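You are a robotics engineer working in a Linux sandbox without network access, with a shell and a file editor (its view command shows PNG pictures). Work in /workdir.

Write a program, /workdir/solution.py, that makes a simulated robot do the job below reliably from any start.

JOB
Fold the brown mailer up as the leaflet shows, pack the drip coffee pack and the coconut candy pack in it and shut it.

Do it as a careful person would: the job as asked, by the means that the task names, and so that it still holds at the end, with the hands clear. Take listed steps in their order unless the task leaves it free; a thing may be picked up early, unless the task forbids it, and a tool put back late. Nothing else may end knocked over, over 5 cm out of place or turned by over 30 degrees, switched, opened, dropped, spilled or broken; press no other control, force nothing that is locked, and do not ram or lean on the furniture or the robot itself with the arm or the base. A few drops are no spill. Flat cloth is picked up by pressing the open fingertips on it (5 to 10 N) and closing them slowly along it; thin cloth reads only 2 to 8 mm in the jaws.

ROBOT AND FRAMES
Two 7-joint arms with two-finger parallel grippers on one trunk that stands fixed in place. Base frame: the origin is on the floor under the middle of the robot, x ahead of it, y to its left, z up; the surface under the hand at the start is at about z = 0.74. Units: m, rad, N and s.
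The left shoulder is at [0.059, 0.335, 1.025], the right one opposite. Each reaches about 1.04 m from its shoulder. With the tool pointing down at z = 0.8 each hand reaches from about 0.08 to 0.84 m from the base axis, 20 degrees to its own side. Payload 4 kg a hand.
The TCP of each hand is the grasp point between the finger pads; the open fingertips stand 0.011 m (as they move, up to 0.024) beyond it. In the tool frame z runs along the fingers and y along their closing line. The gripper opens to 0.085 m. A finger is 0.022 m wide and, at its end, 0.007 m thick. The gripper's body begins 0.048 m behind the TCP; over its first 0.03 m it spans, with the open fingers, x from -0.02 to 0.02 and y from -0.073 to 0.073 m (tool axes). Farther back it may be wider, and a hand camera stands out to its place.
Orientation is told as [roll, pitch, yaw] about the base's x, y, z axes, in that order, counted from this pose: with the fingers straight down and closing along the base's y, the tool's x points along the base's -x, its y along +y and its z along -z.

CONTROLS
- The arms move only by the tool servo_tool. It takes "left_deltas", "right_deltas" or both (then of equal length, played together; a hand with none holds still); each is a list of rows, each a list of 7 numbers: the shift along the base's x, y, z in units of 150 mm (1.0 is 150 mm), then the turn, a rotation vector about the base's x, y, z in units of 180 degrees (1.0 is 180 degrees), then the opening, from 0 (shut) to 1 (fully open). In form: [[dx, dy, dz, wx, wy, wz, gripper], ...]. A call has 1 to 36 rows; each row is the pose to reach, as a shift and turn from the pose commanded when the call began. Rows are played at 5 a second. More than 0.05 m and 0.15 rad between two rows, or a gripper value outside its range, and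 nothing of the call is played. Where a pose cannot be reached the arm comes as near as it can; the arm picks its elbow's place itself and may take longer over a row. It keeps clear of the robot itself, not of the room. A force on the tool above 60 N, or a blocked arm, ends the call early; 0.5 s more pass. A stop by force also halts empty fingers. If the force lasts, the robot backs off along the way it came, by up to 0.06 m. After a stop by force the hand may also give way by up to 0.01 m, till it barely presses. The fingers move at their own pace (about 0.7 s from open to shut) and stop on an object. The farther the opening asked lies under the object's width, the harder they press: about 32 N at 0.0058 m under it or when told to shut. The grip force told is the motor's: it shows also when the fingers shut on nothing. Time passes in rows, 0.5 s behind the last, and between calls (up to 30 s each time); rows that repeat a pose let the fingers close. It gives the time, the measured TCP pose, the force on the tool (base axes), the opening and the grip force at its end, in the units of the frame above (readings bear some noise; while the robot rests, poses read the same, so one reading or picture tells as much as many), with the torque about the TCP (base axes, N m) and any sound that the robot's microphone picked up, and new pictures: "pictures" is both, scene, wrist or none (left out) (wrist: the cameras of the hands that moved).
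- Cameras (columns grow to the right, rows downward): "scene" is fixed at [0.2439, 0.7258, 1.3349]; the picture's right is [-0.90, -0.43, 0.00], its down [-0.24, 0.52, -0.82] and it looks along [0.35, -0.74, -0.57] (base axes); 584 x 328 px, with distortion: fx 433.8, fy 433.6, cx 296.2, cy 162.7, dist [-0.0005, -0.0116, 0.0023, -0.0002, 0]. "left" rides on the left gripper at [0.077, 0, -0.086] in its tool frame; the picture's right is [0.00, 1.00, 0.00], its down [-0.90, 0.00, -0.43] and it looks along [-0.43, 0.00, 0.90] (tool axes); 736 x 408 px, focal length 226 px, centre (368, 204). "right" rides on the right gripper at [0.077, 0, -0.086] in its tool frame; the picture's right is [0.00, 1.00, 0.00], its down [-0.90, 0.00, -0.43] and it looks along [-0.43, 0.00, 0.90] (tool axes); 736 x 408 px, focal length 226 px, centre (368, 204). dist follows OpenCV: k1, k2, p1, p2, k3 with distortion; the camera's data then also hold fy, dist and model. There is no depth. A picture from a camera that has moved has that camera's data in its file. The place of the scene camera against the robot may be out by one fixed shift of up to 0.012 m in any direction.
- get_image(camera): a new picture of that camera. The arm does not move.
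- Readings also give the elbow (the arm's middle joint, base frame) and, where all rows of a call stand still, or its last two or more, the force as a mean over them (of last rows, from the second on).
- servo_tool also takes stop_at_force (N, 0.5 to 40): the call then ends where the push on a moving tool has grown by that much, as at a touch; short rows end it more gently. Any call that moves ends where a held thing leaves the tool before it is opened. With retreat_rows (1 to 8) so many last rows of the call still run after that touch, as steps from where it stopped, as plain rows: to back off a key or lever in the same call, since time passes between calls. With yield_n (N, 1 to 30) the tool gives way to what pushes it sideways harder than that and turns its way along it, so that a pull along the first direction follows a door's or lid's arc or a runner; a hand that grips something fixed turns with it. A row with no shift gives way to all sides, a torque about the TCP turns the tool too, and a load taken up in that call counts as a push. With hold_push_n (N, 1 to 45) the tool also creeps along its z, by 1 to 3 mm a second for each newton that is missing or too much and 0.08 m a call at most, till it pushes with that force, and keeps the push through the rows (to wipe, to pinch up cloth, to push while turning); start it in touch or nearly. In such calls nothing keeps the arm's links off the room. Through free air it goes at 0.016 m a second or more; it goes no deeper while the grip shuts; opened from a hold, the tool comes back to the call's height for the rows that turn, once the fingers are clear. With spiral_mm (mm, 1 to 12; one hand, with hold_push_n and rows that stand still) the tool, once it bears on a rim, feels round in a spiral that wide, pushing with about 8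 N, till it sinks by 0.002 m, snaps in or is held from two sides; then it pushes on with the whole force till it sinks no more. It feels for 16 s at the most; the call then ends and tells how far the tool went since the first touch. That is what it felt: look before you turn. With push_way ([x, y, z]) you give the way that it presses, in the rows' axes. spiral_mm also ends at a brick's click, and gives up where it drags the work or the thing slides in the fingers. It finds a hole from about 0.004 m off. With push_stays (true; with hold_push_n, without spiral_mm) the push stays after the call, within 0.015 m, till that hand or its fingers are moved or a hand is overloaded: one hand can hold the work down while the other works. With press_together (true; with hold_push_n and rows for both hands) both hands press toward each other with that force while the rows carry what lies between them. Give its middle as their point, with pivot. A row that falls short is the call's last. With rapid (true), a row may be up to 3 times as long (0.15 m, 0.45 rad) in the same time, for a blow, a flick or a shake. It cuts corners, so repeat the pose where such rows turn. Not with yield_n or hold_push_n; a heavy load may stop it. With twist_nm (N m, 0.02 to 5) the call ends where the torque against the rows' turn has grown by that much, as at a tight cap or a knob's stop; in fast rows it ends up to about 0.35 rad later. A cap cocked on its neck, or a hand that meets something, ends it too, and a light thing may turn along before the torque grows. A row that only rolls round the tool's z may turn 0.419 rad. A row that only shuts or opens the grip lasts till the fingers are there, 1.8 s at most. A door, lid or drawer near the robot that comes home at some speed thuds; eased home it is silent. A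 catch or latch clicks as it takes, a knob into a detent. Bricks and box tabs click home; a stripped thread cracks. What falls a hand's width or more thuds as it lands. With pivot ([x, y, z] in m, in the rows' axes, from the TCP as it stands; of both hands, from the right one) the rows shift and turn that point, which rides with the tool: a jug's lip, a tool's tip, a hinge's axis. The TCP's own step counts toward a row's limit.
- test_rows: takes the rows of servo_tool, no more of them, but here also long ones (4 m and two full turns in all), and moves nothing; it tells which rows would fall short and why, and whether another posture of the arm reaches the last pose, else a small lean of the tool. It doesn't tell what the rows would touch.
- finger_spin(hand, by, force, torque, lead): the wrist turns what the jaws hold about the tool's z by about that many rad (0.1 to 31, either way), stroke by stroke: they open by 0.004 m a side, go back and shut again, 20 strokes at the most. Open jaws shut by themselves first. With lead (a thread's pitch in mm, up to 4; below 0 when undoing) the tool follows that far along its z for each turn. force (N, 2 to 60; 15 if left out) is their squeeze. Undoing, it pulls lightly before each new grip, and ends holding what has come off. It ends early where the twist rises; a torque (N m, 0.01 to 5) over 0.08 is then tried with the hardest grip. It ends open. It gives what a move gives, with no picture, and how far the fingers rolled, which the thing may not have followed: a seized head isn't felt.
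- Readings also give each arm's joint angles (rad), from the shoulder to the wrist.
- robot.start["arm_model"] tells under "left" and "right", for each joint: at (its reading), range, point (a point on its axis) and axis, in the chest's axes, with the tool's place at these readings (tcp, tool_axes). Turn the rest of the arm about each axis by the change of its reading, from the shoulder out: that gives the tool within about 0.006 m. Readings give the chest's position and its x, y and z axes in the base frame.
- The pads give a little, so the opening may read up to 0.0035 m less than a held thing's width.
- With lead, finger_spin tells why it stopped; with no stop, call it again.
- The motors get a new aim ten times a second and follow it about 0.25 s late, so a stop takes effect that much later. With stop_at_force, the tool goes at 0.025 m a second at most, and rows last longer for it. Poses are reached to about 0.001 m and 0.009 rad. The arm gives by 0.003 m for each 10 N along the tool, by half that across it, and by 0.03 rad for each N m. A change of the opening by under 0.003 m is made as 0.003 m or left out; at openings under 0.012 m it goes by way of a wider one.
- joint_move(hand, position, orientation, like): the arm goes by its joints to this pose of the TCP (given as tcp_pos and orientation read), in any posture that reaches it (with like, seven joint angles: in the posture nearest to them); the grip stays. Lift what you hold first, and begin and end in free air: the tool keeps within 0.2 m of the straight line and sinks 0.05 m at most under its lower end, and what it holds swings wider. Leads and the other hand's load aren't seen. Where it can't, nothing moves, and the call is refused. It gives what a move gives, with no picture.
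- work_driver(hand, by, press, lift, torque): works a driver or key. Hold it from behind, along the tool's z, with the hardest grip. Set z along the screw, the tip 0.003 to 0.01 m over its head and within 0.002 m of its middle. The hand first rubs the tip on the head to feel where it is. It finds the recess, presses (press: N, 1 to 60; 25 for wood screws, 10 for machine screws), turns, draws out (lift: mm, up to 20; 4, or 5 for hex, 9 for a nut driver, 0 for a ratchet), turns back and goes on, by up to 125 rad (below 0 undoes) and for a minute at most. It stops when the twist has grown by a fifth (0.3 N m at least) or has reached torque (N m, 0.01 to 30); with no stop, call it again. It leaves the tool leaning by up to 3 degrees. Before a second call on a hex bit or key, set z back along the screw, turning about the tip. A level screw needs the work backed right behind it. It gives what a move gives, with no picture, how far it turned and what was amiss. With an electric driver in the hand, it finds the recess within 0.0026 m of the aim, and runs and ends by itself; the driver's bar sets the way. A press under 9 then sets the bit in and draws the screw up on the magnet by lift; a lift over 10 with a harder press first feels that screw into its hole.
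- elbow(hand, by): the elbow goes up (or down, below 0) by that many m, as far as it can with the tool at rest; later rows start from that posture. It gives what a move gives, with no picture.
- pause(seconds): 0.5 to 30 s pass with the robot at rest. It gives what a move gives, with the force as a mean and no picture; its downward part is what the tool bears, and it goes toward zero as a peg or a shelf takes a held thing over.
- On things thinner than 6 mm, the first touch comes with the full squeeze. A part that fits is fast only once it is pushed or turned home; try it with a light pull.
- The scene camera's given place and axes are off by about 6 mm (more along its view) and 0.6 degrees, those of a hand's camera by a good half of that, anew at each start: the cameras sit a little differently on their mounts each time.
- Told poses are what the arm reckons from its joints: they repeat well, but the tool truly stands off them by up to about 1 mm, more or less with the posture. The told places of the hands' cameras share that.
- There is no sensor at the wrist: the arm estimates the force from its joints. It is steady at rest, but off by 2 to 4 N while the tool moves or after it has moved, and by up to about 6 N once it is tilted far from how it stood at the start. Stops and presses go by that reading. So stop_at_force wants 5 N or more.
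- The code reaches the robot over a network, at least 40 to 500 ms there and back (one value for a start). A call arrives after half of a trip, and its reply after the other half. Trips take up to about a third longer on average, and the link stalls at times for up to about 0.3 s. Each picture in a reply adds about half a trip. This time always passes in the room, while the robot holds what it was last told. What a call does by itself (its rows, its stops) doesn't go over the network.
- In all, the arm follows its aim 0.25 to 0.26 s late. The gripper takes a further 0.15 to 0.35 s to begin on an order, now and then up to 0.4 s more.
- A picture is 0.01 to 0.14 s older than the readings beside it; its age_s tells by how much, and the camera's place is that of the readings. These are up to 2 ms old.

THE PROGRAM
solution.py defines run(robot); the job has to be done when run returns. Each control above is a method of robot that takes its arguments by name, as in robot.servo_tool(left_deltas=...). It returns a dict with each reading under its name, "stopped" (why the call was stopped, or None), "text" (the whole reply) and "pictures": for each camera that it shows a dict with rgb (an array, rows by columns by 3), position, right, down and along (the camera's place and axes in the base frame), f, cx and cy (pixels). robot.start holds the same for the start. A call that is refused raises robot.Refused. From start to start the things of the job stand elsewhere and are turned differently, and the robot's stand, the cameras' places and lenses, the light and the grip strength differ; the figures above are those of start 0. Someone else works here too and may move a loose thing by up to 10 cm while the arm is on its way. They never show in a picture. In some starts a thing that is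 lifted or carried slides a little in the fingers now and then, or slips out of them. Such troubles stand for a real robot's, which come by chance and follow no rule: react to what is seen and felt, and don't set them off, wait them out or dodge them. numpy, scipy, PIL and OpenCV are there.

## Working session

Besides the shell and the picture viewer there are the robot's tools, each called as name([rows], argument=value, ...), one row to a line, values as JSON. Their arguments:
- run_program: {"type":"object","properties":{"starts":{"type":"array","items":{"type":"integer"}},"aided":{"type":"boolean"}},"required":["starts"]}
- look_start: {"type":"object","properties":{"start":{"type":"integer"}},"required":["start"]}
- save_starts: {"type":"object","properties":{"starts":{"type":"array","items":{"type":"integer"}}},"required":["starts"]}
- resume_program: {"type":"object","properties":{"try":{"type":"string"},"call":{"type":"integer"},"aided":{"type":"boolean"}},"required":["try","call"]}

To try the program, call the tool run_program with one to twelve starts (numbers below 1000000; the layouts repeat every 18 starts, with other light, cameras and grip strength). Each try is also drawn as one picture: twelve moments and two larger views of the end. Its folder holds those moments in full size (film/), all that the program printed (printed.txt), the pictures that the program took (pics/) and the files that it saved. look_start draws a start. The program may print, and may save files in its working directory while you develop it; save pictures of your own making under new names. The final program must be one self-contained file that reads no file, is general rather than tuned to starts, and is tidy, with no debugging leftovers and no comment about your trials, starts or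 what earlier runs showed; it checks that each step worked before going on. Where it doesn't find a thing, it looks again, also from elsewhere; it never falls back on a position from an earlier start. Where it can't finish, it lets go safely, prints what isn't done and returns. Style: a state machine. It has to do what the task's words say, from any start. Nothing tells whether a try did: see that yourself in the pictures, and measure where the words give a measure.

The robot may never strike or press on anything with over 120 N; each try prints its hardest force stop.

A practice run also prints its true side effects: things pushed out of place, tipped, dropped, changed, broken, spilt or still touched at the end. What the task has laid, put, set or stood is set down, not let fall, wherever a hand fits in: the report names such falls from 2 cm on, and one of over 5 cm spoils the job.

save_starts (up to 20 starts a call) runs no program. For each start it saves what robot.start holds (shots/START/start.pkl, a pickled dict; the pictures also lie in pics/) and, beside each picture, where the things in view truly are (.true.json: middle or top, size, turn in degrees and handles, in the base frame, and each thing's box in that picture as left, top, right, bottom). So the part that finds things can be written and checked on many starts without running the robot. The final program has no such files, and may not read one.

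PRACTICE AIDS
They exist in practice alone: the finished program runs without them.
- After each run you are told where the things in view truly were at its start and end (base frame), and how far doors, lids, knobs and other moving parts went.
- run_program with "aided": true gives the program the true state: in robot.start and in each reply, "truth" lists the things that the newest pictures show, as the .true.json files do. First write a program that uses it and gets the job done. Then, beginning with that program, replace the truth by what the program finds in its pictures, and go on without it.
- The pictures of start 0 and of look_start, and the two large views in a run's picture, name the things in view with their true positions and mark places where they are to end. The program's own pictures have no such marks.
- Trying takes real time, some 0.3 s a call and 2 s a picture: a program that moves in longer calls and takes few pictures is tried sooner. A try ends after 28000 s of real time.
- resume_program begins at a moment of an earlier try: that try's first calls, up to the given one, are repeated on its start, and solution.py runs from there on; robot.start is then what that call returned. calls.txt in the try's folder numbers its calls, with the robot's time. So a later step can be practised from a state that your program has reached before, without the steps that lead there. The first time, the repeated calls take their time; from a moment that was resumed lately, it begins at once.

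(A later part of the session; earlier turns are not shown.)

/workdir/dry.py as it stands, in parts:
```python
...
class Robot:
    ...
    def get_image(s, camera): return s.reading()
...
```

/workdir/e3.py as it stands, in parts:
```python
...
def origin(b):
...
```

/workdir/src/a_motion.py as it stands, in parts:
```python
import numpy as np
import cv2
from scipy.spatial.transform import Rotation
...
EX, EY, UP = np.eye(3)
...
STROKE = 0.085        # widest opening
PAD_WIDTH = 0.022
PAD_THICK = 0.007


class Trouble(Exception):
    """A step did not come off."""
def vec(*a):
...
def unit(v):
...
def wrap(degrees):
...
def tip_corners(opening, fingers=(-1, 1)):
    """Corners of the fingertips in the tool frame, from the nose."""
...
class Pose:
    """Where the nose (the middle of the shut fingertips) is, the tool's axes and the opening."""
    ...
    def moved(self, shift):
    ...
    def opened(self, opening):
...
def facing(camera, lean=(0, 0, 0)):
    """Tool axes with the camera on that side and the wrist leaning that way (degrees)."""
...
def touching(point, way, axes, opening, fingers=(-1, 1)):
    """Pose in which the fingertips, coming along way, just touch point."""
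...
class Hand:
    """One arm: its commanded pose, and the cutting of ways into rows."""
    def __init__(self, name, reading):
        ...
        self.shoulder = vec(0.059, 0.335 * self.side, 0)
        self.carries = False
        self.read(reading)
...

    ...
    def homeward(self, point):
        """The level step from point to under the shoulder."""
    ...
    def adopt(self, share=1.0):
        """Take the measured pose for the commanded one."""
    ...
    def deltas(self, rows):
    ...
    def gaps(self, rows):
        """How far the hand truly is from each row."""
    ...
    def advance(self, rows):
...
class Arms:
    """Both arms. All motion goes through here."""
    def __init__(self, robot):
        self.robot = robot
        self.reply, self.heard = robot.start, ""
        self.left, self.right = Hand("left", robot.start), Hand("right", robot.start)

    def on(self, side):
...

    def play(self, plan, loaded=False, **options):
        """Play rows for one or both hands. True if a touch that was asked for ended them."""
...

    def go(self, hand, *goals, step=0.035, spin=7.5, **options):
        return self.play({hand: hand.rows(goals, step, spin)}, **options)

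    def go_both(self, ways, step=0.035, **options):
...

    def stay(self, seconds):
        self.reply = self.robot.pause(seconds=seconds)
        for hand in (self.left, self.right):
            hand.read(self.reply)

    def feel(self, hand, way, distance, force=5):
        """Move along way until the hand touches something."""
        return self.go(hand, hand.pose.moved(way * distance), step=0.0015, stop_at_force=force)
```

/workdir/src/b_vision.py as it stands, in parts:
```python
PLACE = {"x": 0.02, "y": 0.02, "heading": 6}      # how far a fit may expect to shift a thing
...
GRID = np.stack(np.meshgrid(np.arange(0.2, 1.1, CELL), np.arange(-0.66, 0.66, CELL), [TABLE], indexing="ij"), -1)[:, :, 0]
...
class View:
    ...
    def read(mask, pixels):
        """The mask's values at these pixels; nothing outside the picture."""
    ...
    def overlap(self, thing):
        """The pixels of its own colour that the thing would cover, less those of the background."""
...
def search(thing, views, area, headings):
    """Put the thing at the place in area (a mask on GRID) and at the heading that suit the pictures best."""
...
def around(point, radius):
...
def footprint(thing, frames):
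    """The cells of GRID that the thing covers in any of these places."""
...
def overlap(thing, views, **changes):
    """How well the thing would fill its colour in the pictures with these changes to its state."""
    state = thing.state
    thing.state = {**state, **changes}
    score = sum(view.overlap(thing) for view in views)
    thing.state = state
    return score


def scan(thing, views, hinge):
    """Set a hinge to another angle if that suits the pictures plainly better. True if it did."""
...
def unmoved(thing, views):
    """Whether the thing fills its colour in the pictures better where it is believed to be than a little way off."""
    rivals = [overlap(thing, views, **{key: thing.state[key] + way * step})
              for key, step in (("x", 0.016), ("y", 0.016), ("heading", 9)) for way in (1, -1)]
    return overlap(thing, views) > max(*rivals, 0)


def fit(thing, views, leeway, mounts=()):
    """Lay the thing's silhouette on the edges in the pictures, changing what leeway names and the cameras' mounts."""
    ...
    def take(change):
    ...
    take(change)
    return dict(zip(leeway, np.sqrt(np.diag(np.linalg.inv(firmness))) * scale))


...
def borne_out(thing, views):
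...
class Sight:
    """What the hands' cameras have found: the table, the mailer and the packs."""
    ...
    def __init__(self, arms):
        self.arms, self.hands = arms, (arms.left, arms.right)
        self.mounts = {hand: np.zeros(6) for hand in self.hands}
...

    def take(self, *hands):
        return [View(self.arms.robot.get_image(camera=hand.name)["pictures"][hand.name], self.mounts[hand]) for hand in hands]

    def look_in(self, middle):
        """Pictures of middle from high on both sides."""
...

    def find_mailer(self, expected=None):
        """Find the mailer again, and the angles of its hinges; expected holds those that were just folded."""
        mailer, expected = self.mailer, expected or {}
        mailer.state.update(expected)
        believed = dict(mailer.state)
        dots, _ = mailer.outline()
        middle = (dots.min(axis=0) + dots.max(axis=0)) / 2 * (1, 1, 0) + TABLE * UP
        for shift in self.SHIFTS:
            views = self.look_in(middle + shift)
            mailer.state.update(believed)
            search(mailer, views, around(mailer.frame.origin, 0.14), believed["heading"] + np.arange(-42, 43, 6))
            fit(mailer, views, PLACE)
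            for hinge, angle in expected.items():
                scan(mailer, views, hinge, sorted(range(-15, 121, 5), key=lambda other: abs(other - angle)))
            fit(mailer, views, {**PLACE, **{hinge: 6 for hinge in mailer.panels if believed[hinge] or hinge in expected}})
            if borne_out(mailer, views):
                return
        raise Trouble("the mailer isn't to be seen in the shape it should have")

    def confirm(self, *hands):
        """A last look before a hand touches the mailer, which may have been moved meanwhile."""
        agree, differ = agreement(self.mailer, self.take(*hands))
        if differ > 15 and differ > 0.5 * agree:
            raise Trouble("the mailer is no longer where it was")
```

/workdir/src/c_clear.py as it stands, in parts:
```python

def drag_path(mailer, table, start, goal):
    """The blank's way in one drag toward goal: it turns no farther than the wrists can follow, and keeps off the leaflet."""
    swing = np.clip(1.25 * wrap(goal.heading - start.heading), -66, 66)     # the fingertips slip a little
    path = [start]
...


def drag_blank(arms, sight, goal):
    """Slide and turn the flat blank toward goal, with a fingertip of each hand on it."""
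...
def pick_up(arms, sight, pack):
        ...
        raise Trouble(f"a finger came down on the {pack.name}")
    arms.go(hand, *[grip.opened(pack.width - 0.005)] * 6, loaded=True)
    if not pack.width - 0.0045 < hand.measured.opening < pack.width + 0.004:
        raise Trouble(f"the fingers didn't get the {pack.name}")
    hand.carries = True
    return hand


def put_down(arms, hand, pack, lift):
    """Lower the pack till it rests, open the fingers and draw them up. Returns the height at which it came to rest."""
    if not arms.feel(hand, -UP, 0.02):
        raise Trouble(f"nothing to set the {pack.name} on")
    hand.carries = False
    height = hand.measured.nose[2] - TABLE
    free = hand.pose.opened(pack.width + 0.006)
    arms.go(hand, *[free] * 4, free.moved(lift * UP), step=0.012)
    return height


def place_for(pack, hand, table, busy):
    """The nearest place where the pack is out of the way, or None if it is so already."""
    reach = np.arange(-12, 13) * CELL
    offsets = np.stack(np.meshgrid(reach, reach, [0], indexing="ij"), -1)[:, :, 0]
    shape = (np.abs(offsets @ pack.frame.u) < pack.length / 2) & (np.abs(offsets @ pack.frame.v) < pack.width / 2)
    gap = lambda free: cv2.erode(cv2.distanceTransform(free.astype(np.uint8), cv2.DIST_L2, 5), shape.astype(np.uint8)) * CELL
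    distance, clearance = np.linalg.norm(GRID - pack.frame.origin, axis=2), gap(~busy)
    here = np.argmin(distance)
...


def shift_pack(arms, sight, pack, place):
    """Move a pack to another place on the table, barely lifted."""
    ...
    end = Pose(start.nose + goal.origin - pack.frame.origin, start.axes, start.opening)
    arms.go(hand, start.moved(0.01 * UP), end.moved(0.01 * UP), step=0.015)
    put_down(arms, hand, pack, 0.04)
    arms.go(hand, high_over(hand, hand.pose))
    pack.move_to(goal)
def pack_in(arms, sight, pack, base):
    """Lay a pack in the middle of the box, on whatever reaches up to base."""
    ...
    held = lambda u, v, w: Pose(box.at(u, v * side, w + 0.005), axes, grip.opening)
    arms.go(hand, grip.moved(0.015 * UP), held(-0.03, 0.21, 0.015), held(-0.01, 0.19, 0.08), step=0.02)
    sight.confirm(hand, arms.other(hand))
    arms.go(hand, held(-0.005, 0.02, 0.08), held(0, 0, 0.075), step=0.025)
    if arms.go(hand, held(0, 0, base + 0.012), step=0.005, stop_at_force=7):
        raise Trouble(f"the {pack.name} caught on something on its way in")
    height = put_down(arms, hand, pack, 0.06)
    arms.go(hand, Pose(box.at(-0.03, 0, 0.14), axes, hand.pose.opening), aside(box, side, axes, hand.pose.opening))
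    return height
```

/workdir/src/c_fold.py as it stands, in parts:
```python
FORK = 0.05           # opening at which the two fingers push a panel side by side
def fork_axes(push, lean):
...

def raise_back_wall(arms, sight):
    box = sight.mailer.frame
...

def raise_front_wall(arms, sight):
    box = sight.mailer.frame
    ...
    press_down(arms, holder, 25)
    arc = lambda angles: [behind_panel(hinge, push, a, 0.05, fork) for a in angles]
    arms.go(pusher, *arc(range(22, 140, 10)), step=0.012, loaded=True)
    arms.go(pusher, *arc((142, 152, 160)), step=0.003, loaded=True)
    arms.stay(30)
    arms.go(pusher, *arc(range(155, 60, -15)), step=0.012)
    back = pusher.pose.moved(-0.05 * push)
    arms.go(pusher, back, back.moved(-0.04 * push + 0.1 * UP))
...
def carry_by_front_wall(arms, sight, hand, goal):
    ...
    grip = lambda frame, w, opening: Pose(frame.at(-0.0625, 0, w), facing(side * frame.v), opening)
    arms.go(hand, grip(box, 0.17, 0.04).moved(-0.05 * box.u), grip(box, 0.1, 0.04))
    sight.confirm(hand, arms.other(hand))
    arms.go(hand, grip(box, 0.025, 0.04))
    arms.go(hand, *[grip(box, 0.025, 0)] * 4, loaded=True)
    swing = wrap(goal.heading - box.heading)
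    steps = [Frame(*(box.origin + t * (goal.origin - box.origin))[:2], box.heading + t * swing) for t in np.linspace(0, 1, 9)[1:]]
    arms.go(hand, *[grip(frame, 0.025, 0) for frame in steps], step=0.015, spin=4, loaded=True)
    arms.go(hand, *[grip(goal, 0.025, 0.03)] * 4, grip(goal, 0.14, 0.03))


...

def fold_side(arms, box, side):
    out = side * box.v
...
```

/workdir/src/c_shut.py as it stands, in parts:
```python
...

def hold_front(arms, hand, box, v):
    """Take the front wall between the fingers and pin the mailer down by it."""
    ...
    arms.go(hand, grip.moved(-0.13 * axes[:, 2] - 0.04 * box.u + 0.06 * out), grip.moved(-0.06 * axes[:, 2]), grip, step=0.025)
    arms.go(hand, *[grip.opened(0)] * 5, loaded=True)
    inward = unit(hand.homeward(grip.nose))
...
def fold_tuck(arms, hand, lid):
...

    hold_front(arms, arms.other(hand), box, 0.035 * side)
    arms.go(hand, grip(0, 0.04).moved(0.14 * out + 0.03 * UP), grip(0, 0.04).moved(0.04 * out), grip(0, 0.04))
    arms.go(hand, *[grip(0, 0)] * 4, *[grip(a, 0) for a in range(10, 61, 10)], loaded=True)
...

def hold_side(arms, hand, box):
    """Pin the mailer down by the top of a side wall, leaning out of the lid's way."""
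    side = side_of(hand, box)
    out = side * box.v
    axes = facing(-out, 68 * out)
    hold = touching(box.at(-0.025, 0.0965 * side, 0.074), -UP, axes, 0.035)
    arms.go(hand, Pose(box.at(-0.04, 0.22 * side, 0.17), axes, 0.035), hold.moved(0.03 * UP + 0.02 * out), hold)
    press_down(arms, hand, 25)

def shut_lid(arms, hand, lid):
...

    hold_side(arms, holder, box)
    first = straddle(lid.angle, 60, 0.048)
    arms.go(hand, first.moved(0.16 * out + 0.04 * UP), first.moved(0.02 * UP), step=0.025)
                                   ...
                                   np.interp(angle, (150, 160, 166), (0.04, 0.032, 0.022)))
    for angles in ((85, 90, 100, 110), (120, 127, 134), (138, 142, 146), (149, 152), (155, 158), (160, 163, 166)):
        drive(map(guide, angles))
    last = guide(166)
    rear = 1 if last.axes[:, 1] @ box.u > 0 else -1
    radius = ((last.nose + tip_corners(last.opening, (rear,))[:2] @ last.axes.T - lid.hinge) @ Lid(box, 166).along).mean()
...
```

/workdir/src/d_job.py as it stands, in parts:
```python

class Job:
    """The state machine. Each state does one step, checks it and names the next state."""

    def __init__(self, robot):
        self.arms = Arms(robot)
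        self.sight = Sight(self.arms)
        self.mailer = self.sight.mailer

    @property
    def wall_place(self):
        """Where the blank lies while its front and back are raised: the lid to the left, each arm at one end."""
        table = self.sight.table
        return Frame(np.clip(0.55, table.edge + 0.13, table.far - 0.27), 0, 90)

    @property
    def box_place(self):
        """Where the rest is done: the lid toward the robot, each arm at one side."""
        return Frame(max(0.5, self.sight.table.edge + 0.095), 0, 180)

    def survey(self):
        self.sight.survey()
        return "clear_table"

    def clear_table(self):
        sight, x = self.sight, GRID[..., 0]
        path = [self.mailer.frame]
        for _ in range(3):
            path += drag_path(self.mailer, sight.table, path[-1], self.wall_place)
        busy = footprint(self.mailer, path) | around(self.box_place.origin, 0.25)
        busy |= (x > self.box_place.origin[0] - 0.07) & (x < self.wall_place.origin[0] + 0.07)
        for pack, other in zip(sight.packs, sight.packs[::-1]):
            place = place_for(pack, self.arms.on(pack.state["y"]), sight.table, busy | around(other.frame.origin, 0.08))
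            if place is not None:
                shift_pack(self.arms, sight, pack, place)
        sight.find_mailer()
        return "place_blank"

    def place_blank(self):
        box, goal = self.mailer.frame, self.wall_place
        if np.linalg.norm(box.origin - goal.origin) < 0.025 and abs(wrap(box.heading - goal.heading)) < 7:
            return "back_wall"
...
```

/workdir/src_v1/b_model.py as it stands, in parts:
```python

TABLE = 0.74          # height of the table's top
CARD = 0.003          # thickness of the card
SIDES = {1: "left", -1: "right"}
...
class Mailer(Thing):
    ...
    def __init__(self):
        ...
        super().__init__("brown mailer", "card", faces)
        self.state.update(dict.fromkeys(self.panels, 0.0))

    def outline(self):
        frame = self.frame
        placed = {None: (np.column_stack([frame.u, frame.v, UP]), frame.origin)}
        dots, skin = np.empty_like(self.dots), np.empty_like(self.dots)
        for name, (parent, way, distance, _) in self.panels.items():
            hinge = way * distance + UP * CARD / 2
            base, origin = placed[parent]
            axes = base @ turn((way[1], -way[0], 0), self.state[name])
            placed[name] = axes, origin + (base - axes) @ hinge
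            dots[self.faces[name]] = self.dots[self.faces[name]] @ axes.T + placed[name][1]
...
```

```bash
cd /workdir && cp -r src src_v2 && python3 - <<'E'
def edit(path, *pairs):
    s=open(path).read()
    for a,b in pairs:
        assert s.count(a)==1,(path,a,s.count(a))
        s=s.replace(a,b)
    open(path,'w').write(s)
def between(path,a,b):
    s=open(path).read(); i=s.index(a); return s[i:s.index(b,i)] if b else s[i:]

edit('src/a_motion.py',
('import numpy as np\n','''"""Folds the brown mailer, packs the drip coffee and the coconut candy in it and shuts it.

Lengths are in metres and angles in degrees. The parts, in order: moving the arms, models of the
mailer and the packs, finding them with the hands' cameras, the handling steps, and the state machine.
"""
from collections import Counter

import numpy as np
'''),
('''PAD_THICK = 0.007
''','''PAD_THICK = 0.007
TABLE = 0.74          # height of the table's top
'''),
('''        self.left, self.right = Hand("left", robot.start), Hand("right", robot.start)
''','''        self.hands = self.left, self.right = Hand("left", robot.start), Hand("right", robot.start)
'''),
(between('src/a_motion.py','    def play(self','    def go(self'),'''    def call(self, control, **arguments):
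        try:
            reply = getattr(self.robot, control)(**arguments)
        except self.robot.Refused as refusal:
            raise Trouble(str(refusal))
        self.heard += reply.get("heard") or ""
        return reply

    def act(self, control, **arguments):
        reply = self.call(control, **arguments)
        for hand in self.hands:
            hand.read(reply)
        return reply

    def play(self, plan, loaded=False, **options):
        """Play rows for one or both hands. True if a touch that was asked for ended them.

        Later rows count from where a hand truly stands, unless it is loaded: then it only gives under its push.
        """
        length = max(map(len, plan.values()))
        plan = {hand: rows + rows[-1:] * (length - len(rows)) for hand, rows in plan.items()}
        first = 0
        while first < length:
            count = int(np.ceil((length - first) / np.ceil((length - first) / 36)))
            part = {hand: rows[first:first + count] for hand, rows in plan.items()}
            reply = self.act("servo_tool", **{f"{hand.name}_deltas": hand.deltas(rows) for hand, rows in part.items()}, **options)
            stopped = reply["stopped"] or next((key for key in reply if "out of reach" in key), "")
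            if stopped:
                count = 1 + np.argmin(sum(hand.gaps(rows) for hand, rows in part.items()))
            for hand, rows in part.items():
                hand.advance(rows[:count])
                if stopped or "hold_push_n" in options:
                    hand.adopt()
                elif not loaded:
                    hand.adopt(1.0 if np.linalg.norm(hand.measured.nose - hand.pose.nose) > 0.0015 else 0.4)
            first += count
            if "as was asked" in stopped:
                return True
            if "left the tool" in stopped:
                # Card that both fingers merely touched counts as held, so parting from it is no loss.
                for hand in plan:
                    if hand.carries:
                        pack, hand.carries = hand.carries, None
                        raise Trouble(f"the {pack.name} slipped out of the fingers")
            elif stopped:
                raise Trouble(stopped)
        return False

'''),
('self.carries = False','self.carries = None'),
('''        self.reply, self.heard = robot.start, ""
''','''        self.heard = ""
'''),
(between('src/a_motion.py','    def stay(self','    def feel('),'''    def stay(self, seconds):
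        self.act("pause", seconds=seconds)

'''),
('''step=0.0015, stop_at_force=force)
''','''step=0.0015, stop_at_force=force)

    def back_off(self):
        """Set down what is carried, let go and draw both hands clear; the one that pins the mailer goes last."""
        for hand in sorted(self.hands, key=lambda hand: hand.force[2]):
            hand.adopt()
            if hand.carries:
                self.feel(hand, -UP, hand.pose.nose[2] - TABLE)
                hand.carries = None
            free = hand.pose.opened(min(hand.measured.opening + 0.01, STROKE))
            if free.nose[2] < TABLE + 0.24:
                back = free.moved(-0.1 * free.axes[:, 2])
                home = hand.homeward(back.nose)
                high = back.moved(UP * (TABLE + 0.28 - back.nose[2]) + unit(home) * max(np.linalg.norm(home) - 0.56, 0))
                self.go(hand, free, free, free, back, high, step=0.015)
'''))

edit('src/b_model.py',
('''TABLE = 0.74          # height of the table's top
''',''),
('''        self.state.update(dict.fromkeys(self.panels, 0.0))
''','''        self.state.update(dict.fromkeys(self.panels, 0.0))
        self.loose = list(self.panels)[1:]

    def lock(self, side):
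        """With its tabs in, a side wall stands fast and holds the front and the back square."""
        fast = {"front wall": 88, "back wall": 88}
        fast.update({f"{SIDES[side]} {part}": angle for part, angle in (
            ("outer wall", 90), ("wall top", 81), ("inner wall", 99), ("front ear", 90), ("back ear", 90))})
        self.state.update(fast)
        self.loose = [hinge for hinge in self.loose if hinge not in fast]
'''))

edit('src/b_vision.py',
('''(("x", 0.016), ("y", 0.016), ("heading", 9))''','''(("x", 0.02), ("y", 0.02), ("heading", 10))'''),
('''self.arms, self.hands = arms, (arms.left, arms.right)''','''self.arms, self.hands = arms, arms.hands'''),
('''self.arms.robot.get_image(camera=hand.name)''','''self.arms.call("get_image", camera=hand.name)'''),
('''    return dict(zip(leeway, np.sqrt(np.diag(np.linalg.inv(firmness))) * scale))
''',''),
(between('src/b_vision.py','    def find_mailer(',None),'''    def find_mailer(self, expected=None):
        """Find the mailer again. expected holds the hinges that are in doubt, with the angles that they should have."""
        mailer, expected = self.mailer, expected or {}
        believed = {**mailer.state, **expected}
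        for shift in self.SHIFTS:
            mailer.state.update(believed)
            dots, _ = mailer.outline()
            views = self.look_in((dots.min(axis=0) + dots.max(axis=0)) / 2 * (1, 1, 0) + TABLE * UP + shift)
            for _ in range(3):
                search(mailer, views, around(vec(believed["x"], believed["y"]), 0.14), believed["heading"] + np.arange(-42, 43, 6))
                fit(mailer, views, PLACE)
                if not any([scan(mailer, views, hinge) for hinge in expected]):
                    break
            fit(mailer, views, {**PLACE, **{hinge: 4 for hinge in mailer.loose if mailer.state[hinge]}})
            if borne_out(mailer, views) and unmoved(mailer, views):
                return views
        mailer.state.update(believed)
        raise Trouble("the mailer isn't to be seen in the shape it should have")

    def confirm(self, *hands):
        """A last look before a hand touches the mailer, which may have been moved meanwhile."""
        if not unmoved(self.mailer, self.take(*hands)):
            raise Trouble("the mailer is no longer where it was")
'''))

edit('src/c_clear.py',
('''

def drag_path(''','''

CARRY = 0.027         # height at which a pack is carried over the table: just clear of the other


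def drag_path('''),
(between('src/c_clear.py','    arms.go(hand, *[grip.opened(pack.width - 0.005)]','def place_for'),'''    arms.go(hand, *[grip.opened(pack.width - 0.005)] * 6, loaded=True)
    check_grip(hand, pack)
    return hand


def check_grip(hand, pack):
    hand.carries = pack if pack.width - 0.0045 < hand.measured.opening < pack.width + 0.004 else None
    if not hand.carries:
        raise Trouble(f"the {pack.name} isn't between the fingers")


def put_down(arms, hand, lift):
    """Lower the pack till it rests, open the fingers and draw them up. Returns the height at which it came to rest."""
    pack = hand.carries
    check_grip(hand, pack)
    if not arms.feel(hand, -UP, 0.035):
        raise Trouble(f"nothing to set the {pack.name} on")
    hand.carries = None
    height = hand.measured.nose[2] - TABLE
    free = hand.pose.opened(pack.width + 0.006)
    arms.go(hand, *[free] * 4, free.moved(lift * UP), step=0.012)
    return height


'''),
('''    arms.go(hand, start.moved(0.01 * UP), end.moved(0.01 * UP), step=0.015)
    put_down(arms, hand, pack, 0.04)
''','''    arms.go(hand, start.moved(CARRY * UP), end.moved(CARRY * UP), end.moved(0.012 * UP), step=0.015)
    put_down(arms, hand, 0.04)
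'''),
('''    arms.go(hand, grip.moved(0.015 * UP), held(-0.03, 0.21, 0.015), held(-0.01, 0.19, 0.08), step=0.02)
    sight.confirm(hand, arms.other(hand))
    arms.go(hand, held(-0.005, 0.02, 0.08), held(0, 0, 0.075), step=0.025)
''','''    arms.go(hand, grip.moved(CARRY * UP), held(-0.03, 0.21, CARRY - 0.004), step=0.02)
    sight.confirm(arms.other(hand))
    check_grip(hand, pack)
    arms.go(hand, held(-0.01, 0.19, 0.08), held(-0.005, 0.02, 0.08), held(0, 0, 0.075), step=0.025)
'''),
('''    height = put_down(arms, hand, pack, 0.06)
''','''    height = put_down(arms, hand, 0.06)
'''),
('''aside(box, side, axes, hand.pose.opening))
    return height
''','''aside(box, side, axes, hand.pose.opening))
    if height > base + 0.009:
        raise Trouble(f"the {pack.name} didn't go all the way down")
'''))

edit('src/c_fold.py',
(between('src/c_fold.py','def raise_back_wall','def raise_front_wall'),'''def pin_pose(box, u, above):
    """The pose over the blank in which the hand at its front end pins it."""
    return touching(box.at(u, 0, CARD + above), -UP, fork_axes(box.u, 40), FORK)


def lift_blank(arms, holder, pusher, box):
    """Pin the front wall and swing all the rest up by the tuck's edge. That breaks the stiff front crease.

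    The blank comes down again on the fork, so that the lid can be raised next.
    """
    push = -box.u
    arms.go(holder, pin_pose(box, -0.08, 0.008))
    press_down(arms, holder, 25)
    hinge = lift_edge(arms, pusher, box.at(0.3, 0), push, 0.3615, 0.002)
    swing = [behind_panel(hinge, push, angle, np.interp(angle, (8, 45), (0.348, 0.334)), fork_axes(push, 48))
             for angle in (8, *range(15, 86, 10))]
    arms.go(pusher, *swing, loaded=True)
    arms.go(pusher, *swing[-2:1:-1], step=0.04)
    arms.go(holder, holder.pose.moved(0.025 * UP), pin_pose(box, -0.07, 0.035), step=0.008)
    arms.go(pusher, *swing[1::-1], step=0.025)


def crease(arms, hand, arc, first, last):
    """Bend a wall far past upright and hold it there: card springs back by nearly half."""
    arms.go(hand, *map(arc, range(first, 140, 10)), step=0.012, loaded=True)
    arms.go(hand, *map(arc, (last - 18, last - 8, last)), step=0.003, loaded=True)
    arms.stay(30)
    arms.go(hand, *map(arc, range(155, 60, -15)), step=0.012)


def raise_back_wall(arms, sight):
    box, push = sight.mailer.frame, -sight.mailer.frame.u
    pusher = arms.on(box.u[1])
    holder = arms.other(pusher)
    hinge, fork = box.at(0.0615, 0, CARD / 2), fork_axes(push, 48)
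    beyond = Pose(box.at(0.32, 0, 0.1), fork_axes(push, 0), FORK)
    flat = sight.mailer.state["back wall"] + sight.mailer.state["lid"] < 15
    if not flat:
        beyond = behind_panel(hinge, push, 12, 0.28, fork)
    arms.go_both({holder: [Pose(box.at(-0.18, 0, 0.2), fork_axes(-push, 0), FORK), pin_pose(box, -0.08, 0.06)],
                  pusher: [beyond.moved(0.1 * UP), beyond]})
    sight.confirm(holder, pusher)
    if flat:
        lift_blank(arms, holder, pusher, box)
    arms.go(holder, pin_pose(box, -0.048, 0.03), pin_pose(box, -0.048, 0.008), step=0.01)
    press_down(arms, holder, 25)
    swing = [behind_panel(hinge, push, angle, np.interp(angle, (12, 60), (0.225, 0.212)), fork) for angle in (12, 20, *range(30, 121, 15))]
    arms.go(pusher, *swing, step=0.03, loaded=True)
    arms.go(pusher, *swing[-2:1:-1], behind_panel(hinge, push, 8, 0.21, fork), step=0.04)
    arc = lambda angle: behind_panel(hinge, push, angle, 0.047, fork_axes(push, min(48, 180 - angle)))
    arms.go(pusher, arc(35), step=0.02, loaded=True)
    crease(arms, pusher, arc, 45, 164)
    back = pusher.pose.moved(-0.07 * push)
    arms.go(pusher, back, back.moved(-0.04 * push + 0.1 * UP))
    arms.go(holder, holder.pose.moved(0.04 * UP), holder.pose.moved(0.07 * UP + 0.08 * push))


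'''),
('''    arc = lambda angles: [behind_panel(hinge, push, a, 0.05, fork) for a in angles]
    arms.go(pusher, *arc(range(22, 140, 10)), step=0.012, loaded=True)
    arms.go(pusher, *arc((142, 152, 160)), step=0.003, loaded=True)
    arms.stay(30)
    arms.go(pusher, *arc(range(155, 60, -15)), step=0.012)
''','''    crease(arms, pusher, lambda angle: behind_panel(hinge, push, angle, 0.05, fork), 22, 160)
'''),
('''grip(box, 0.17, 0.04).moved(-0.05 * box.u), grip(box, 0.1, 0.04))''','''grip(box, 0.17, 0.034).moved(-0.05 * box.u), grip(box, 0.1, 0.034))'''),
('''    arms.go(hand, grip(box, 0.025, 0.04))
    arms.go(hand, *[grip(box, 0.025, 0)] * 4, loaded=True)
''','''    if arms.go(hand, grip(box, 0.075, 0.034), grip(box, 0.025, 0.034), step=0.005, stop_at_force=8):
        raise Trouble("a finger came down on the front wall")
    arms.go(hand, *[grip(box, 0.025, 0)] * 4, loaded=True)
'''),
('''    arms.go(hand, *[grip(goal, 0.025, 0.03)] * 4, grip(goal, 0.14, 0.03))
''','''    sight.mailer.move_to(goal)
    arms.go(hand, *[grip(goal, 0.025, 0.03)] * 4, grip(goal, 0.14, 0.03))
'''),
(between('src/c_fold.py','def fold_side(',None),'''def square_walls(arms, sight, side):
    """Press on the top edges of two ears. Folding them drew the walls outward, which would keep the tabs out."""
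    box = sight.mailer.frame
    out = side * box.v
    hand = arms.on(out[1])
    over = touching(box.at(0, 0.096 * side, 0.074), -UP, fork_axes(-out, 0), FORK)
    arms.go(hand, aside(box, side, over.axes, FORK), over.moved(0.03 * UP))
    sight.confirm(hand, arms.other(hand))
    arms.go(hand, over)
    arms.feel(hand, -UP, 0.024, force=14)
    arms.go(hand, over.moved(0.03 * UP), aside(box, side, over.axes, FORK), step=0.02)


def raise_side(arms, hand, box, side):
    """Lift a flat side flap and bend it up once, so that it stays off the table."""
    out = side * box.v
    arms.go(hand, aside(box, side, fork_axes(-out, 0), FORK))
    lift_edge(arms, hand, box.at(0, 0.233 * side), -out, 0.135, 0.003)
    swing = [behind_panel(box.at(0, 0.098 * side, CARD / 2), -out, angle, 0.118, fork_axes(-out, 45)) for angle in range(18, 89, 10)]
    arms.go(hand, *swing, step=0.02, loaded=True)
    arms.go(hand, *swing[-2:0:-1], step=0.03)
    arms.go(hand, hand.pose.moved(0.07 * out))


def roll_side(arms, hand, box, side, curled):
    """One finger stands the flap up and rolls it over the ears while the other backs the outer wall; then both pinch."""
    out = side * box.v
    foot = box.at(0, 0.098 * side, CARD / 2)
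    top = foot + 0.063 * UP

    def roll(hinge, angle, radius, lean, opening):
        return behind_panel(hinge, -out, angle, radius, facing(-box.u, lean * out), opening, (-side,))

    def curl(angle):
        opening = 0.05
        for _ in range(4):
            pose = roll(top - 0.007 * out, angle, 0.047, np.interp(angle, (200, 255), (22, 0)), opening)
            outer = ((pose.nose + tip_corners(opening, (side,)) @ pose.axes.T - foot) @ out).min()
            opening += CARD / 2 + np.interp(angle, (180, 210), (0.012, 0)) - outer
        return pose

    ready = Pose(box.at(-0.02, 0.31 * side, 0.1), facing(-box.u, 20 * out), 0.07)
    if curled:
        upright = touching(box.at(0, 0.0995 * side, 0.032), -out, facing(-box.u, 45 * out), 0.082, (side,))
        arms.go(hand, ready, upright.moved(0.07 * out))
        arms.go(hand, upright, step=0.008, loaded=True)
    else:
        rise = [roll(foot, angle, 0.118, 45, 0.07) for angle in range(30, 91, 15)]
        over = [roll(top, angle, 0.053, np.interp(angle, (90, 180), (45, 22)), 0.07) for angle in range(100, 181, 10)]
        arms.go(hand, ready, rise[0].moved(0.04 * out))
        arms.go(hand, *rise, step=0.015, loaded=True)
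        arms.go(hand, *over, step=0.008, loaded=True)
        arms.go(hand, *map(curl, range(186, 205, 6)), step=0.003, loaded=True)
    arms.go(hand, *map(curl, range(210, 241, 6)), step=0.003, loaded=True)
    # The fingers rise as they close, so that the tabs pass over the floor to their slots.
    for opening, height in ((0.028, 0.021), (0.022, 0.022), (0.016, 0.024), (0.012, 0.025), (0, 0.025)):
        pinch = Pose(box.at(0, (0.0995 - (opening or 0.01) / 2) * side, height), facing(-box.u), opening)
        arms.go(hand, *[pinch] * 5, loaded=True)
    free = pinch.opened(0.03)
    arms.go(hand, *[free] * 4, free.moved(0.07 * UP))


def fold_side(arms, mailer, side):
    """Make a side wall and press its two tabs home. True if they clicked or the wall's top is as low as it gets."""
    box, name = mailer.frame, SIDES[side]
    hand = arms.on(side * box.v[1])
    if mailer.state[f"{name} outer wall"] < 20:
        raise_side(arms, hand, box, side)
    arms.heard = ""
    roll_side(arms, hand, box, side, curled=mailer.state[f"{name} inner wall"] > 35)
    heights = []
    for u in (0, -0.03, 0.03):
        over = Pose(box.at(u, 0.0945 * side, 0.075), facing(-box.u), 0)
        arms.go(hand, *[over.moved(0.02 * UP)] * 3, over)
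        arms.feel(hand, -UP, 0.016, force=10)
        heights.append(hand.measured.nose[2] - TABLE)
        arms.go(hand, over.moved(0.02 * UP))
        if arms.heard.count("click") > 1:
            break
    arms.go(hand, over.moved(0.06 * UP), aside(box, side, over.axes))
    return arms.heard.count("click") > 1 or 0.064 < min(heights) < max(heights) < 0.068
'''))

edit('src/c_shut.py',
(between('src/c_shut.py','def hold_front(','    arms.go(hand, *[grip.opened(0)] * 5'),'''def hold_front(arms, sight, hand):
    """Take the front wall between the fingers, beyond its notch, and pin the mailer down by it."""
    box = sight.mailer.frame
    out = side_of(hand, box) * box.v
    axes = facing(out, 20 * out)
    grip = Pose(box.at(-0.0625, 0, 0.036) - 0.035 * out, axes, 0.028)
    arms.go(hand, grip.moved(-0.13 * axes[:, 2] - 0.04 * box.u + 0.06 * out), grip.moved(-0.06 * axes[:, 2]), step=0.025)
    sight.confirm(hand, arms.other(hand))
    if arms.go(hand, grip, step=0.005, stop_at_force=8):
        raise Trouble("a finger came down on the front wall")
'''),
('''    hold_front(arms, arms.other(hand), box, 0.035 * side)
''',''),
('''def hold_side(arms, hand, box):''','''def hold_side(arms, sight, hand):'''),
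('''lid's way."""
    side = side_of(hand, box)''','''lid's way."""
    box = sight.mailer.frame
    side = side_of(hand, box)'''),
('''hold.moved(0.03 * UP + 0.02 * out), hold)
''','''hold.moved(0.03 * UP + 0.02 * out))
    sight.confirm(arms.other(hand))
    arms.go(hand, hold)
'''),
('''    hold_side(arms, holder, box)
''',''),
('''    for angles in ((85, 90, 100, 110), (120, 127, 134), (138, 142, 146), (149, 152), (155, 158), (160, 163, 166)):
        drive(map(guide, angles))
''','''    for angles in ((85, 90, 100, 110), (120, 127, 134), (138, 142, 146), (149, 152), (155, 158), (160, 163, 166)):
        if angles[-1] > lid.angle:
            drive(guide(angle) for angle in angles if angle > lid.angle)
'''))

open('src/d_job.py','w').write('''

class Job:
    """The state machine. A state names the next one once the pictures show its step done; else it tries the step."""

    STEPS = {"survey": "finding the things", "clear_table": "making room", "place_blank": "laying the blank straight",
             "back_wall": "the back wall", "front_wall": "the front wall", "ears": "the ears", "sides": "the side walls",
             "pack": "packing", "flaps": "the lid's flaps", "shut": "shutting the lid"}
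    TURNS = 8         # how often a state may be entered

    def __init__(self, robot):
        self.arms = Arms(robot)
        self.sight = Sight(self.arms)
        self.mailer, self.shape = self.sight.mailer, self.sight.mailer.state
        self.step = "survey"
        self.packed = []

    def run(self):
        state, turns = self.step, Counter()
        while state != "done":
            if state in self.STEPS:
                self.step = state
            turns[self.step, state] += 1
            if turns[self.step, state] > self.TURNS:
                return self.give_up()
            try:
                state = getattr(self, state)()
            except Trouble as trouble:
                print(f"{self.STEPS[self.step]}: {trouble}")
                state = "recover"
        print("The mailer is folded, packed and shut.")

    def recover(self):
        """Draw clear, see how the mailer now lies and how far it is folded, and take the step up again."""
        self.arms.back_off()
        if self.step != "survey":
            self.sight.find_mailer({hinge: self.shape[hinge] for hinge in self.mailer.loose})
        return self.step

    def give_up(self):
        steps = list(self.STEPS)
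        print("Not done: " + ", ".join(self.STEPS[step] for step in steps[steps.index(self.step):]))
        try:
            self.arms.back_off()
        except Trouble as trouble:
            print(f"The hands may not be clear: {trouble}")

    @property
    def wall_place(self):
        """Where the blank lies while its front and back are raised: the lid to the left, an arm at each end."""
        table = self.sight.table
        return Frame(np.clip(0.55, table.edge + 0.13, table.far - 0.27), 0, 90)

    @property
    def box_place(self):
        """Where the rest is done: the lid toward the robot, an arm at each side."""
        return Frame(max(0.5, self.sight.table.edge + 0.095), 0, 180)

    @property
    def lid(self):
        return Lid(self.mailer.frame, self.shape["back wall"] + self.shape["lid"])

    def lies_at(self, place):
        box = self.mailer.frame
        return np.linalg.norm(box.origin - place.origin) < 0.025 and abs(wrap(box.heading - place.heading)) < 7

    def survey(self):
        self.sight.survey()
        return "clear_table"

    def clear_table(self):
        """Move each pack that lies where the blank or the hands will pass."""
        sight, x = self.sight, GRID[..., 0]
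        path = [self.mailer.frame]
        for _ in range(3):
            path += drag_path(self.mailer, sight.table, path[-1], self.wall_place)
        busy = footprint(self.mailer, path) | around(self.box_place.origin, 0.25)
        busy |= (x > self.box_place.origin[0] - 0.07) & (x < self.wall_place.origin[0] + 0.07)
        for pack, other in zip(sight.packs, sight.packs[::-1]):
            place = place_for(pack, self.arms.on(pack.state["y"]), sight.table, busy | around(other.frame.origin, 0.08))
            if place is not None:
                shift_pack(self.arms, sight, pack, place)
        sight.find_mailer()
        return "place_blank"

    def place_blank(self):
        if self.lies_at(self.wall_place):
            return "back_wall"
        drag_blank(self.arms, self.sight, self.wall_place)
        self.sight.find_mailer()
        return "place_blank"

    def back_wall(self):
        if self.shape["back wall"] > 78:
            return "front_wall"
        if self.lid.angle < 15 and not self.lies_at(self.wall_place):
            return "place_blank"
        raise_back_wall(self.arms, self.sight)
        self.sight.find_mailer({"back wall": 88, "lid": -11, "tuck": 0, "front wall": 26, "left back ear": -28, "right back ear": -28})
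        return "back_wall"

    def front_wall(self):
        if self.shape["front wall"] > 78:
            return "ears"
        raise_front_wall(self.arms, self.sight)
        self.sight.find_mailer({"front wall": 88, "left front ear": -22, "right front ear": -22})
        return "front_wall"

    def place_box(self):
        """Bring the mailer, by its front wall, to where both arms reach it well."""
        carry_by_front_wall(self.arms, self.sight, self.arms.right, self.box_place)
        self.sight.find_mailer()
        return self.step

    def ears(self):
        ears = {side: [f"{name} front ear", f"{name} back ear"] for side, name in SIDES.items()}
        side = next((side for side in SIDES if min(self.shape[ear] for ear in ears[side]) < 55), None)
        if side is None:
            return "sides"
        if not self.lies_at(self.box_place):
            return "place_box"
        holder = hold_floor(self.arms, self.sight, -side)
        fold_ears(self.arms, self.mailer.frame, side)
        let_go(self.arms, holder, self.mailer.frame, -side)
        self.sight.find_mailer(dict.fromkeys(ears[side], 87))
        return "ears"

    def sides(self):
        side = next((side for side, name in SIDES.items() if f"{name} outer wall" in self.mailer.loose), None)
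        if side is None:
            return "pack"
        if not self.lies_at(self.box_place):
            return "place_box"
        if "front wall" in self.mailer.loose:
            square_walls(self.arms, self.sight, -side)
        holder = hold_floor(self.arms, self.sight, -side)
        home = fold_side(self.arms, self.mailer, side)
        let_go(self.arms, holder, self.mailer.frame, -side)
        name = SIDES[side]
        self.sight.find_mailer({f"{name} outer wall": 90, f"{name} wall top": 81, f"{name} inner wall": 99})
        if home and self.shape[f"{name} outer wall"] > 80:
            self.mailer.lock(side)
        return "sides"

    def pack(self):
        pack = next((pack for pack in self.sight.packs if pack not in self.packed), None)
        if pack is None:
            return "flaps"
        if not self.lies_at(self.box_place):
            return "place_box"
        pack_in(self.arms, self.sight, pack, CARD + sum(below.height for below in self.packed))
        self.packed.append(pack)
        self.sight.find_mailer()
        return "pack"

    def open_flaps(self):
        """The lid's flaps that still stand out, each with the hand that folds it."""
        flaps = {"tuck": self.arms.left} if self.shape["tuck"] < 40 else {}
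        for hand in self.arms.hands:
            wing = f"{SIDES[side_of(hand, self.mailer.frame)]} wing"
            if self.shape[wing] < 80:
                flaps[wing] = hand
        return flaps

    def flaps(self):
        flaps = self.open_flaps()
        if not flaps:
            return "shut"
        if not self.lies_at(self.box_place):
            return "place_box"
        hand = next(iter(flaps.values()))
        expected = {flap: 61 if flap == "tuck" else 100 for flap in flaps if flaps[flap] is hand}
        hold_front(self.arms, self.sight, self.arms.other(hand))
        for flap in expected:
            (fold_tuck if flap == "tuck" else fold_wing)(self.arms, hand, self.lid)
        leave_front(self.arms, self.arms.other(hand), self.mailer.frame)
        self.sight.find_mailer(expected)
        return "flaps"

    def shut(self):
        if self.lid.angle > 172 and self.shape["tuck"] > 75:
            return "done"
        if self.open_flaps():
            return "flaps"
        if not self.lies_at(self.box_place):
            return "place_box"
        hold_side(self.arms, self.sight, self.arms.left)
        shut_lid(self.arms, self.arms.right, self.lid)
        self.sight.find_mailer({"lid": 91, "tuck": 88, "left wing": 95, "right wing": 95})
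        return "shut"


def run(robot):
    Job(robot).run()
''')
edit('src/b_vision.py',('''    state = thing.state
    thing.state = {**state, **changes}
    score = sum(view.overlap(thing) for view in views)
    thing.state = state
''','''    state = dict(thing.state)
    thing.state.update(changes)
    score = sum(view.overlap(thing) for view in views)
    thing.state.update(state)
'''))
E
cat dry.py
```

```text
"""Kinematic stand-in for the robot: reach, joint limits, hand-hand distance. usage: dry.py start [x y heading]"""
import sys, pickle, json, runpy, numpy as np
from scipy.spatial.transform import Rotation as Rot
from scipy.spatial import cKDTree
from kin import Arm
TD = np.diag([-1., 1, -1])
def boxpts(x0, x1, y0, y1, z0, z1, d=0.012):
    g = [np.linspace(a, b, max(2, int((b - a) / d) + 1)) for a, b in ((x0, x1), (y0, y1), (z0, z1))]
    return np.array(np.meshgrid(*g)).reshape(3, -1).T
def cyl(r, z0, z1):
    a = np.linspace(0, 2 * np.pi, 16, endpoint=False)
    return np.array([[r * np.cos(t), r * np.sin(t), z] for t in a for z in np.arange(z0, z1, .015)])
BODY = np.vstack([cyl(.0375, -.18, -.097), cyl(.047, -.31, -.18), boxpts(-.055, -.032, -.025, .025, -.125, -.082), boxpts(.062, .098, -.018, .018, -.116, -.08), boxpts(.035, .078, -.045, .045, -.18, -.125)])
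def fingers(o):
    tip = np.sqrt(.0575 ** 2 - (o / 2 - .0056) ** 2) - .033; out = []
    for z in np.linspace(-.075, tip, 12):
        y = np.interp(z, [-.075, -.068, tip - .05, tip - .006, tip - .005, tip], [.06, .062 + o * .13, o / 2 * .8 + .03, o / 2 + .013, o / 2 + .007, o / 2 + .007])
        x = np.interp(z, [-.075, tip - .06, tip - .03, tip], [.02, .02, .014, .011])
        out += [[sx * x, sy * yy, z] for sx in (-1, 1) for sy in (-1, 1) for yy in (y, max(o / 2, y - .02))]
    return np.array(out)
class Robot:
    class Refused(Exception): pass
    def __init__(s, n, verbose=True):
        s.start = pickle.load(open(f'/workdir/shots/{n}/start.pkl', 'rb')); s.verbose = verbose
        s.arm = {h: Arm(s.start['arm_model'][h], np.array(s.start['chest position'])) for h in ('left', 'right')}
        s.q = {h: np.array(s.start[f'{h}_joint angles']) for h in s.arm}; s.o = {h: .085 for h in s.arm}
        s.cmd = {h: s.arm[h].fk(s.q[h])[:2] for h in s.arm}; s.t = 0; s.reset()
        s.start = {**s.start, **s.reading()}
    def reset(s): s.stat = dict(err=0, margin=9, which='', gap=9, low=9, stand=9, j6=9)
    def report(s, tag):
        t = s.stat
        if s.verbose: print(f"{tag:14s} t={s.t:5.0f} err={t['err']*1000:.0f} margin={t['margin']:.2f}{t['which']} j6={t['j6']:.2f} gap={t['gap']*1000:.0f} low={t['low']*1000:.0f} stand={t['stand']*1000:.0f}")
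        s.reset(); return t
    def reading(s):
        r = dict(time=round(s.t, 1), stopped=None, text='', pictures={})
        for h in s.arm:
            p, R = s.cmd[h]
            r.update({f'{h}_tcp_pos': p, f'{h}_orientation': Rot.from_matrix(R @ TD).as_euler('xyz'), f'{h}_opening': s.o[h], f'{h}_wrist_force': np.zeros(3), f'{h}_joint angles': s.q[h], f'{h}_grasp_force': 0})
        return r
    def check(s):
        pts = {}; t = s.stat; caps = {}
        for h in s.arm:
            p, R, P, A = s.arm[h].fk(s.q[h]); body = BODY @ R.T + p
            pts[h] = np.vstack([body, fingers(s.o[h]) @ R.T + p])
            caps[h] = np.vstack([np.linspace(P[1], P[3], 8), np.linspace(P[3], P[5], 10)])
            t['low'] = min(t['low'], body[:, 2].min() - .74)
            c = np.vstack([caps[h][6:], p - R[:, 2] * .25]); d = np.hypot(np.maximum(c[:, 0] - .17, 0), np.maximum(c[:, 2] - .9, 0)) - .05
            t['stand'] = min(t['stand'], d.min())
            m = np.minimum(s.q[h] - s.arm[h].lim[:, 0], s.arm[h].lim[:, 1] - s.q[h])
            if m.min() < t['margin']: t['margin'] = m.min(); t['which'] = f'({h[0]}{m.argmin()+1})'
            t['j6'] = min(t['j6'], abs(s.q[h][5]))
        L, Rr = cKDTree(pts['left']), cKDTree(pts['right'])
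        g = min(L.query(pts['right'])[0].min(), L.query(caps['right'])[0].min() - .05, Rr.query(caps['left'])[0].min() - .05, cKDTree(caps['left']).query(caps['right'])[0].min() - .1)
        t['gap'] = min(t['gap'], g)
    def servo_tool(s, left_deltas=None, right_deltas=None, stop_at_force=None, **kw):
        D = {h: np.array(d) for h, d in (('left', left_deltas), ('right', right_deltas)) if d is not None}
        base = dict(s.cmd); n = len(next(iter(D.values()))); assert n <= 36
        for h, d in D.items():
            full = np.vstack([np.zeros(7), d])
            assert np.linalg.norm(np.diff(full[:, :3], axis=0), axis=1).max() * .15 <= .05, 'long row'
            r = Rot.from_rotvec(full[:, 3:6] * np.pi); assert (r[1:] * r[:-1].inv()).magnitude().max() <= .15, 'wide turn'
        stop_at_force = stop_at_force and np.linalg.norm(next(iter(D.values()))[0, :3]) * .15 < .0016
        for i in range((n + 1) // 2 if stop_at_force else n):
            for h, d in D.items():
                s.cmd[h] = (base[h][0] + d[i, :3] * .15, Rot.from_rotvec(d[i, 3:6] * np.pi).as_matrix() @ base[h][1]); s.o[h] = d[i, 6] * .085 + .003 * (min(abs(d[i, 6] * .085 - .047), abs(d[i, 6] * .085 - .045)) < 1e-6)
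                s.q[h], e = s.arm[h].ik(s.q[h], *s.cmd[h]); s.stat['err'] = max(s.stat['err'], e)
            s.check(); s.t += .2
        s.t += .8; r = s.reading()
        if stop_at_force: r['stopped'] = 'as was asked'
        return r
    def pause(s, seconds): s.t += seconds; return s.reading()
    def get_image(s, camera): return s.reading()

EDGE = [.326,.374,.416,.374,.374,.464,.32,.326,.374,.374,.368,.422,.416,.314,.374,.374,.374,.326]
def dry(n, stop='done', show=True):
    import glob
    from truth import truth
    G = {}; exec(''.join(open(f).read() for f in sorted(glob.glob('/workdir/src/[a-d]_*.py'))), G)
    robot = Robot(n, show); T = truth(n)
    class Table(G['Table']):
        def __init__(s, views):
            s.edge = EDGE[n]; s.far = s.edge + .49; g = G['GRID']; s.top = g[..., 0] > s.edge
            s.clear = (s.top & ((g[..., 0] < s.far) | (abs(g[..., 1]) > .35)) & (abs(g[..., 1]) < .58)).astype(np.uint8)
    def search(thing, *a):
        if not thing.state['x']:
            t = T[thing.name]; thing.state.update(x=t['centre'][0], y=t['centre'][1], heading=t['yaw'] + 90 * ('mailer' in thing.name))
    G.update(Table=Table, search=search, fit=lambda *a: {}, scan=lambda *a: None, borne_out=lambda *a: True, agreement=lambda *a: (100, 0), print=lambda *a: None)
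    G['Sight'].take = lambda s, *h: []
    job, state = G['Job'](robot), 'survey'; out = []
    while state != stop:
        new = getattr(job, state)(); t = robot.report(state); out.append((state, t)); state = new
    return job, out
if __name__ == '__main__':
    if sys.argv[1] != 'all': dry(int(sys.argv[1]), *sys.argv[2:])
    else:
        for n in range(18):
            job, out = dry(n, sys.argv[2], False)
            print(n, ' | '.join(f"{s[:5]} e{t['err']*1000:.0f} m{t['margin']:.2f}{t['which']} g{min(t['gap']*1000,999):.0f}" for s, t in out if t['margin'] < 9), [(round(float(p.state['x']), 2), round(float(p.state['y']), 2)) for p in job.sight.packs])
```

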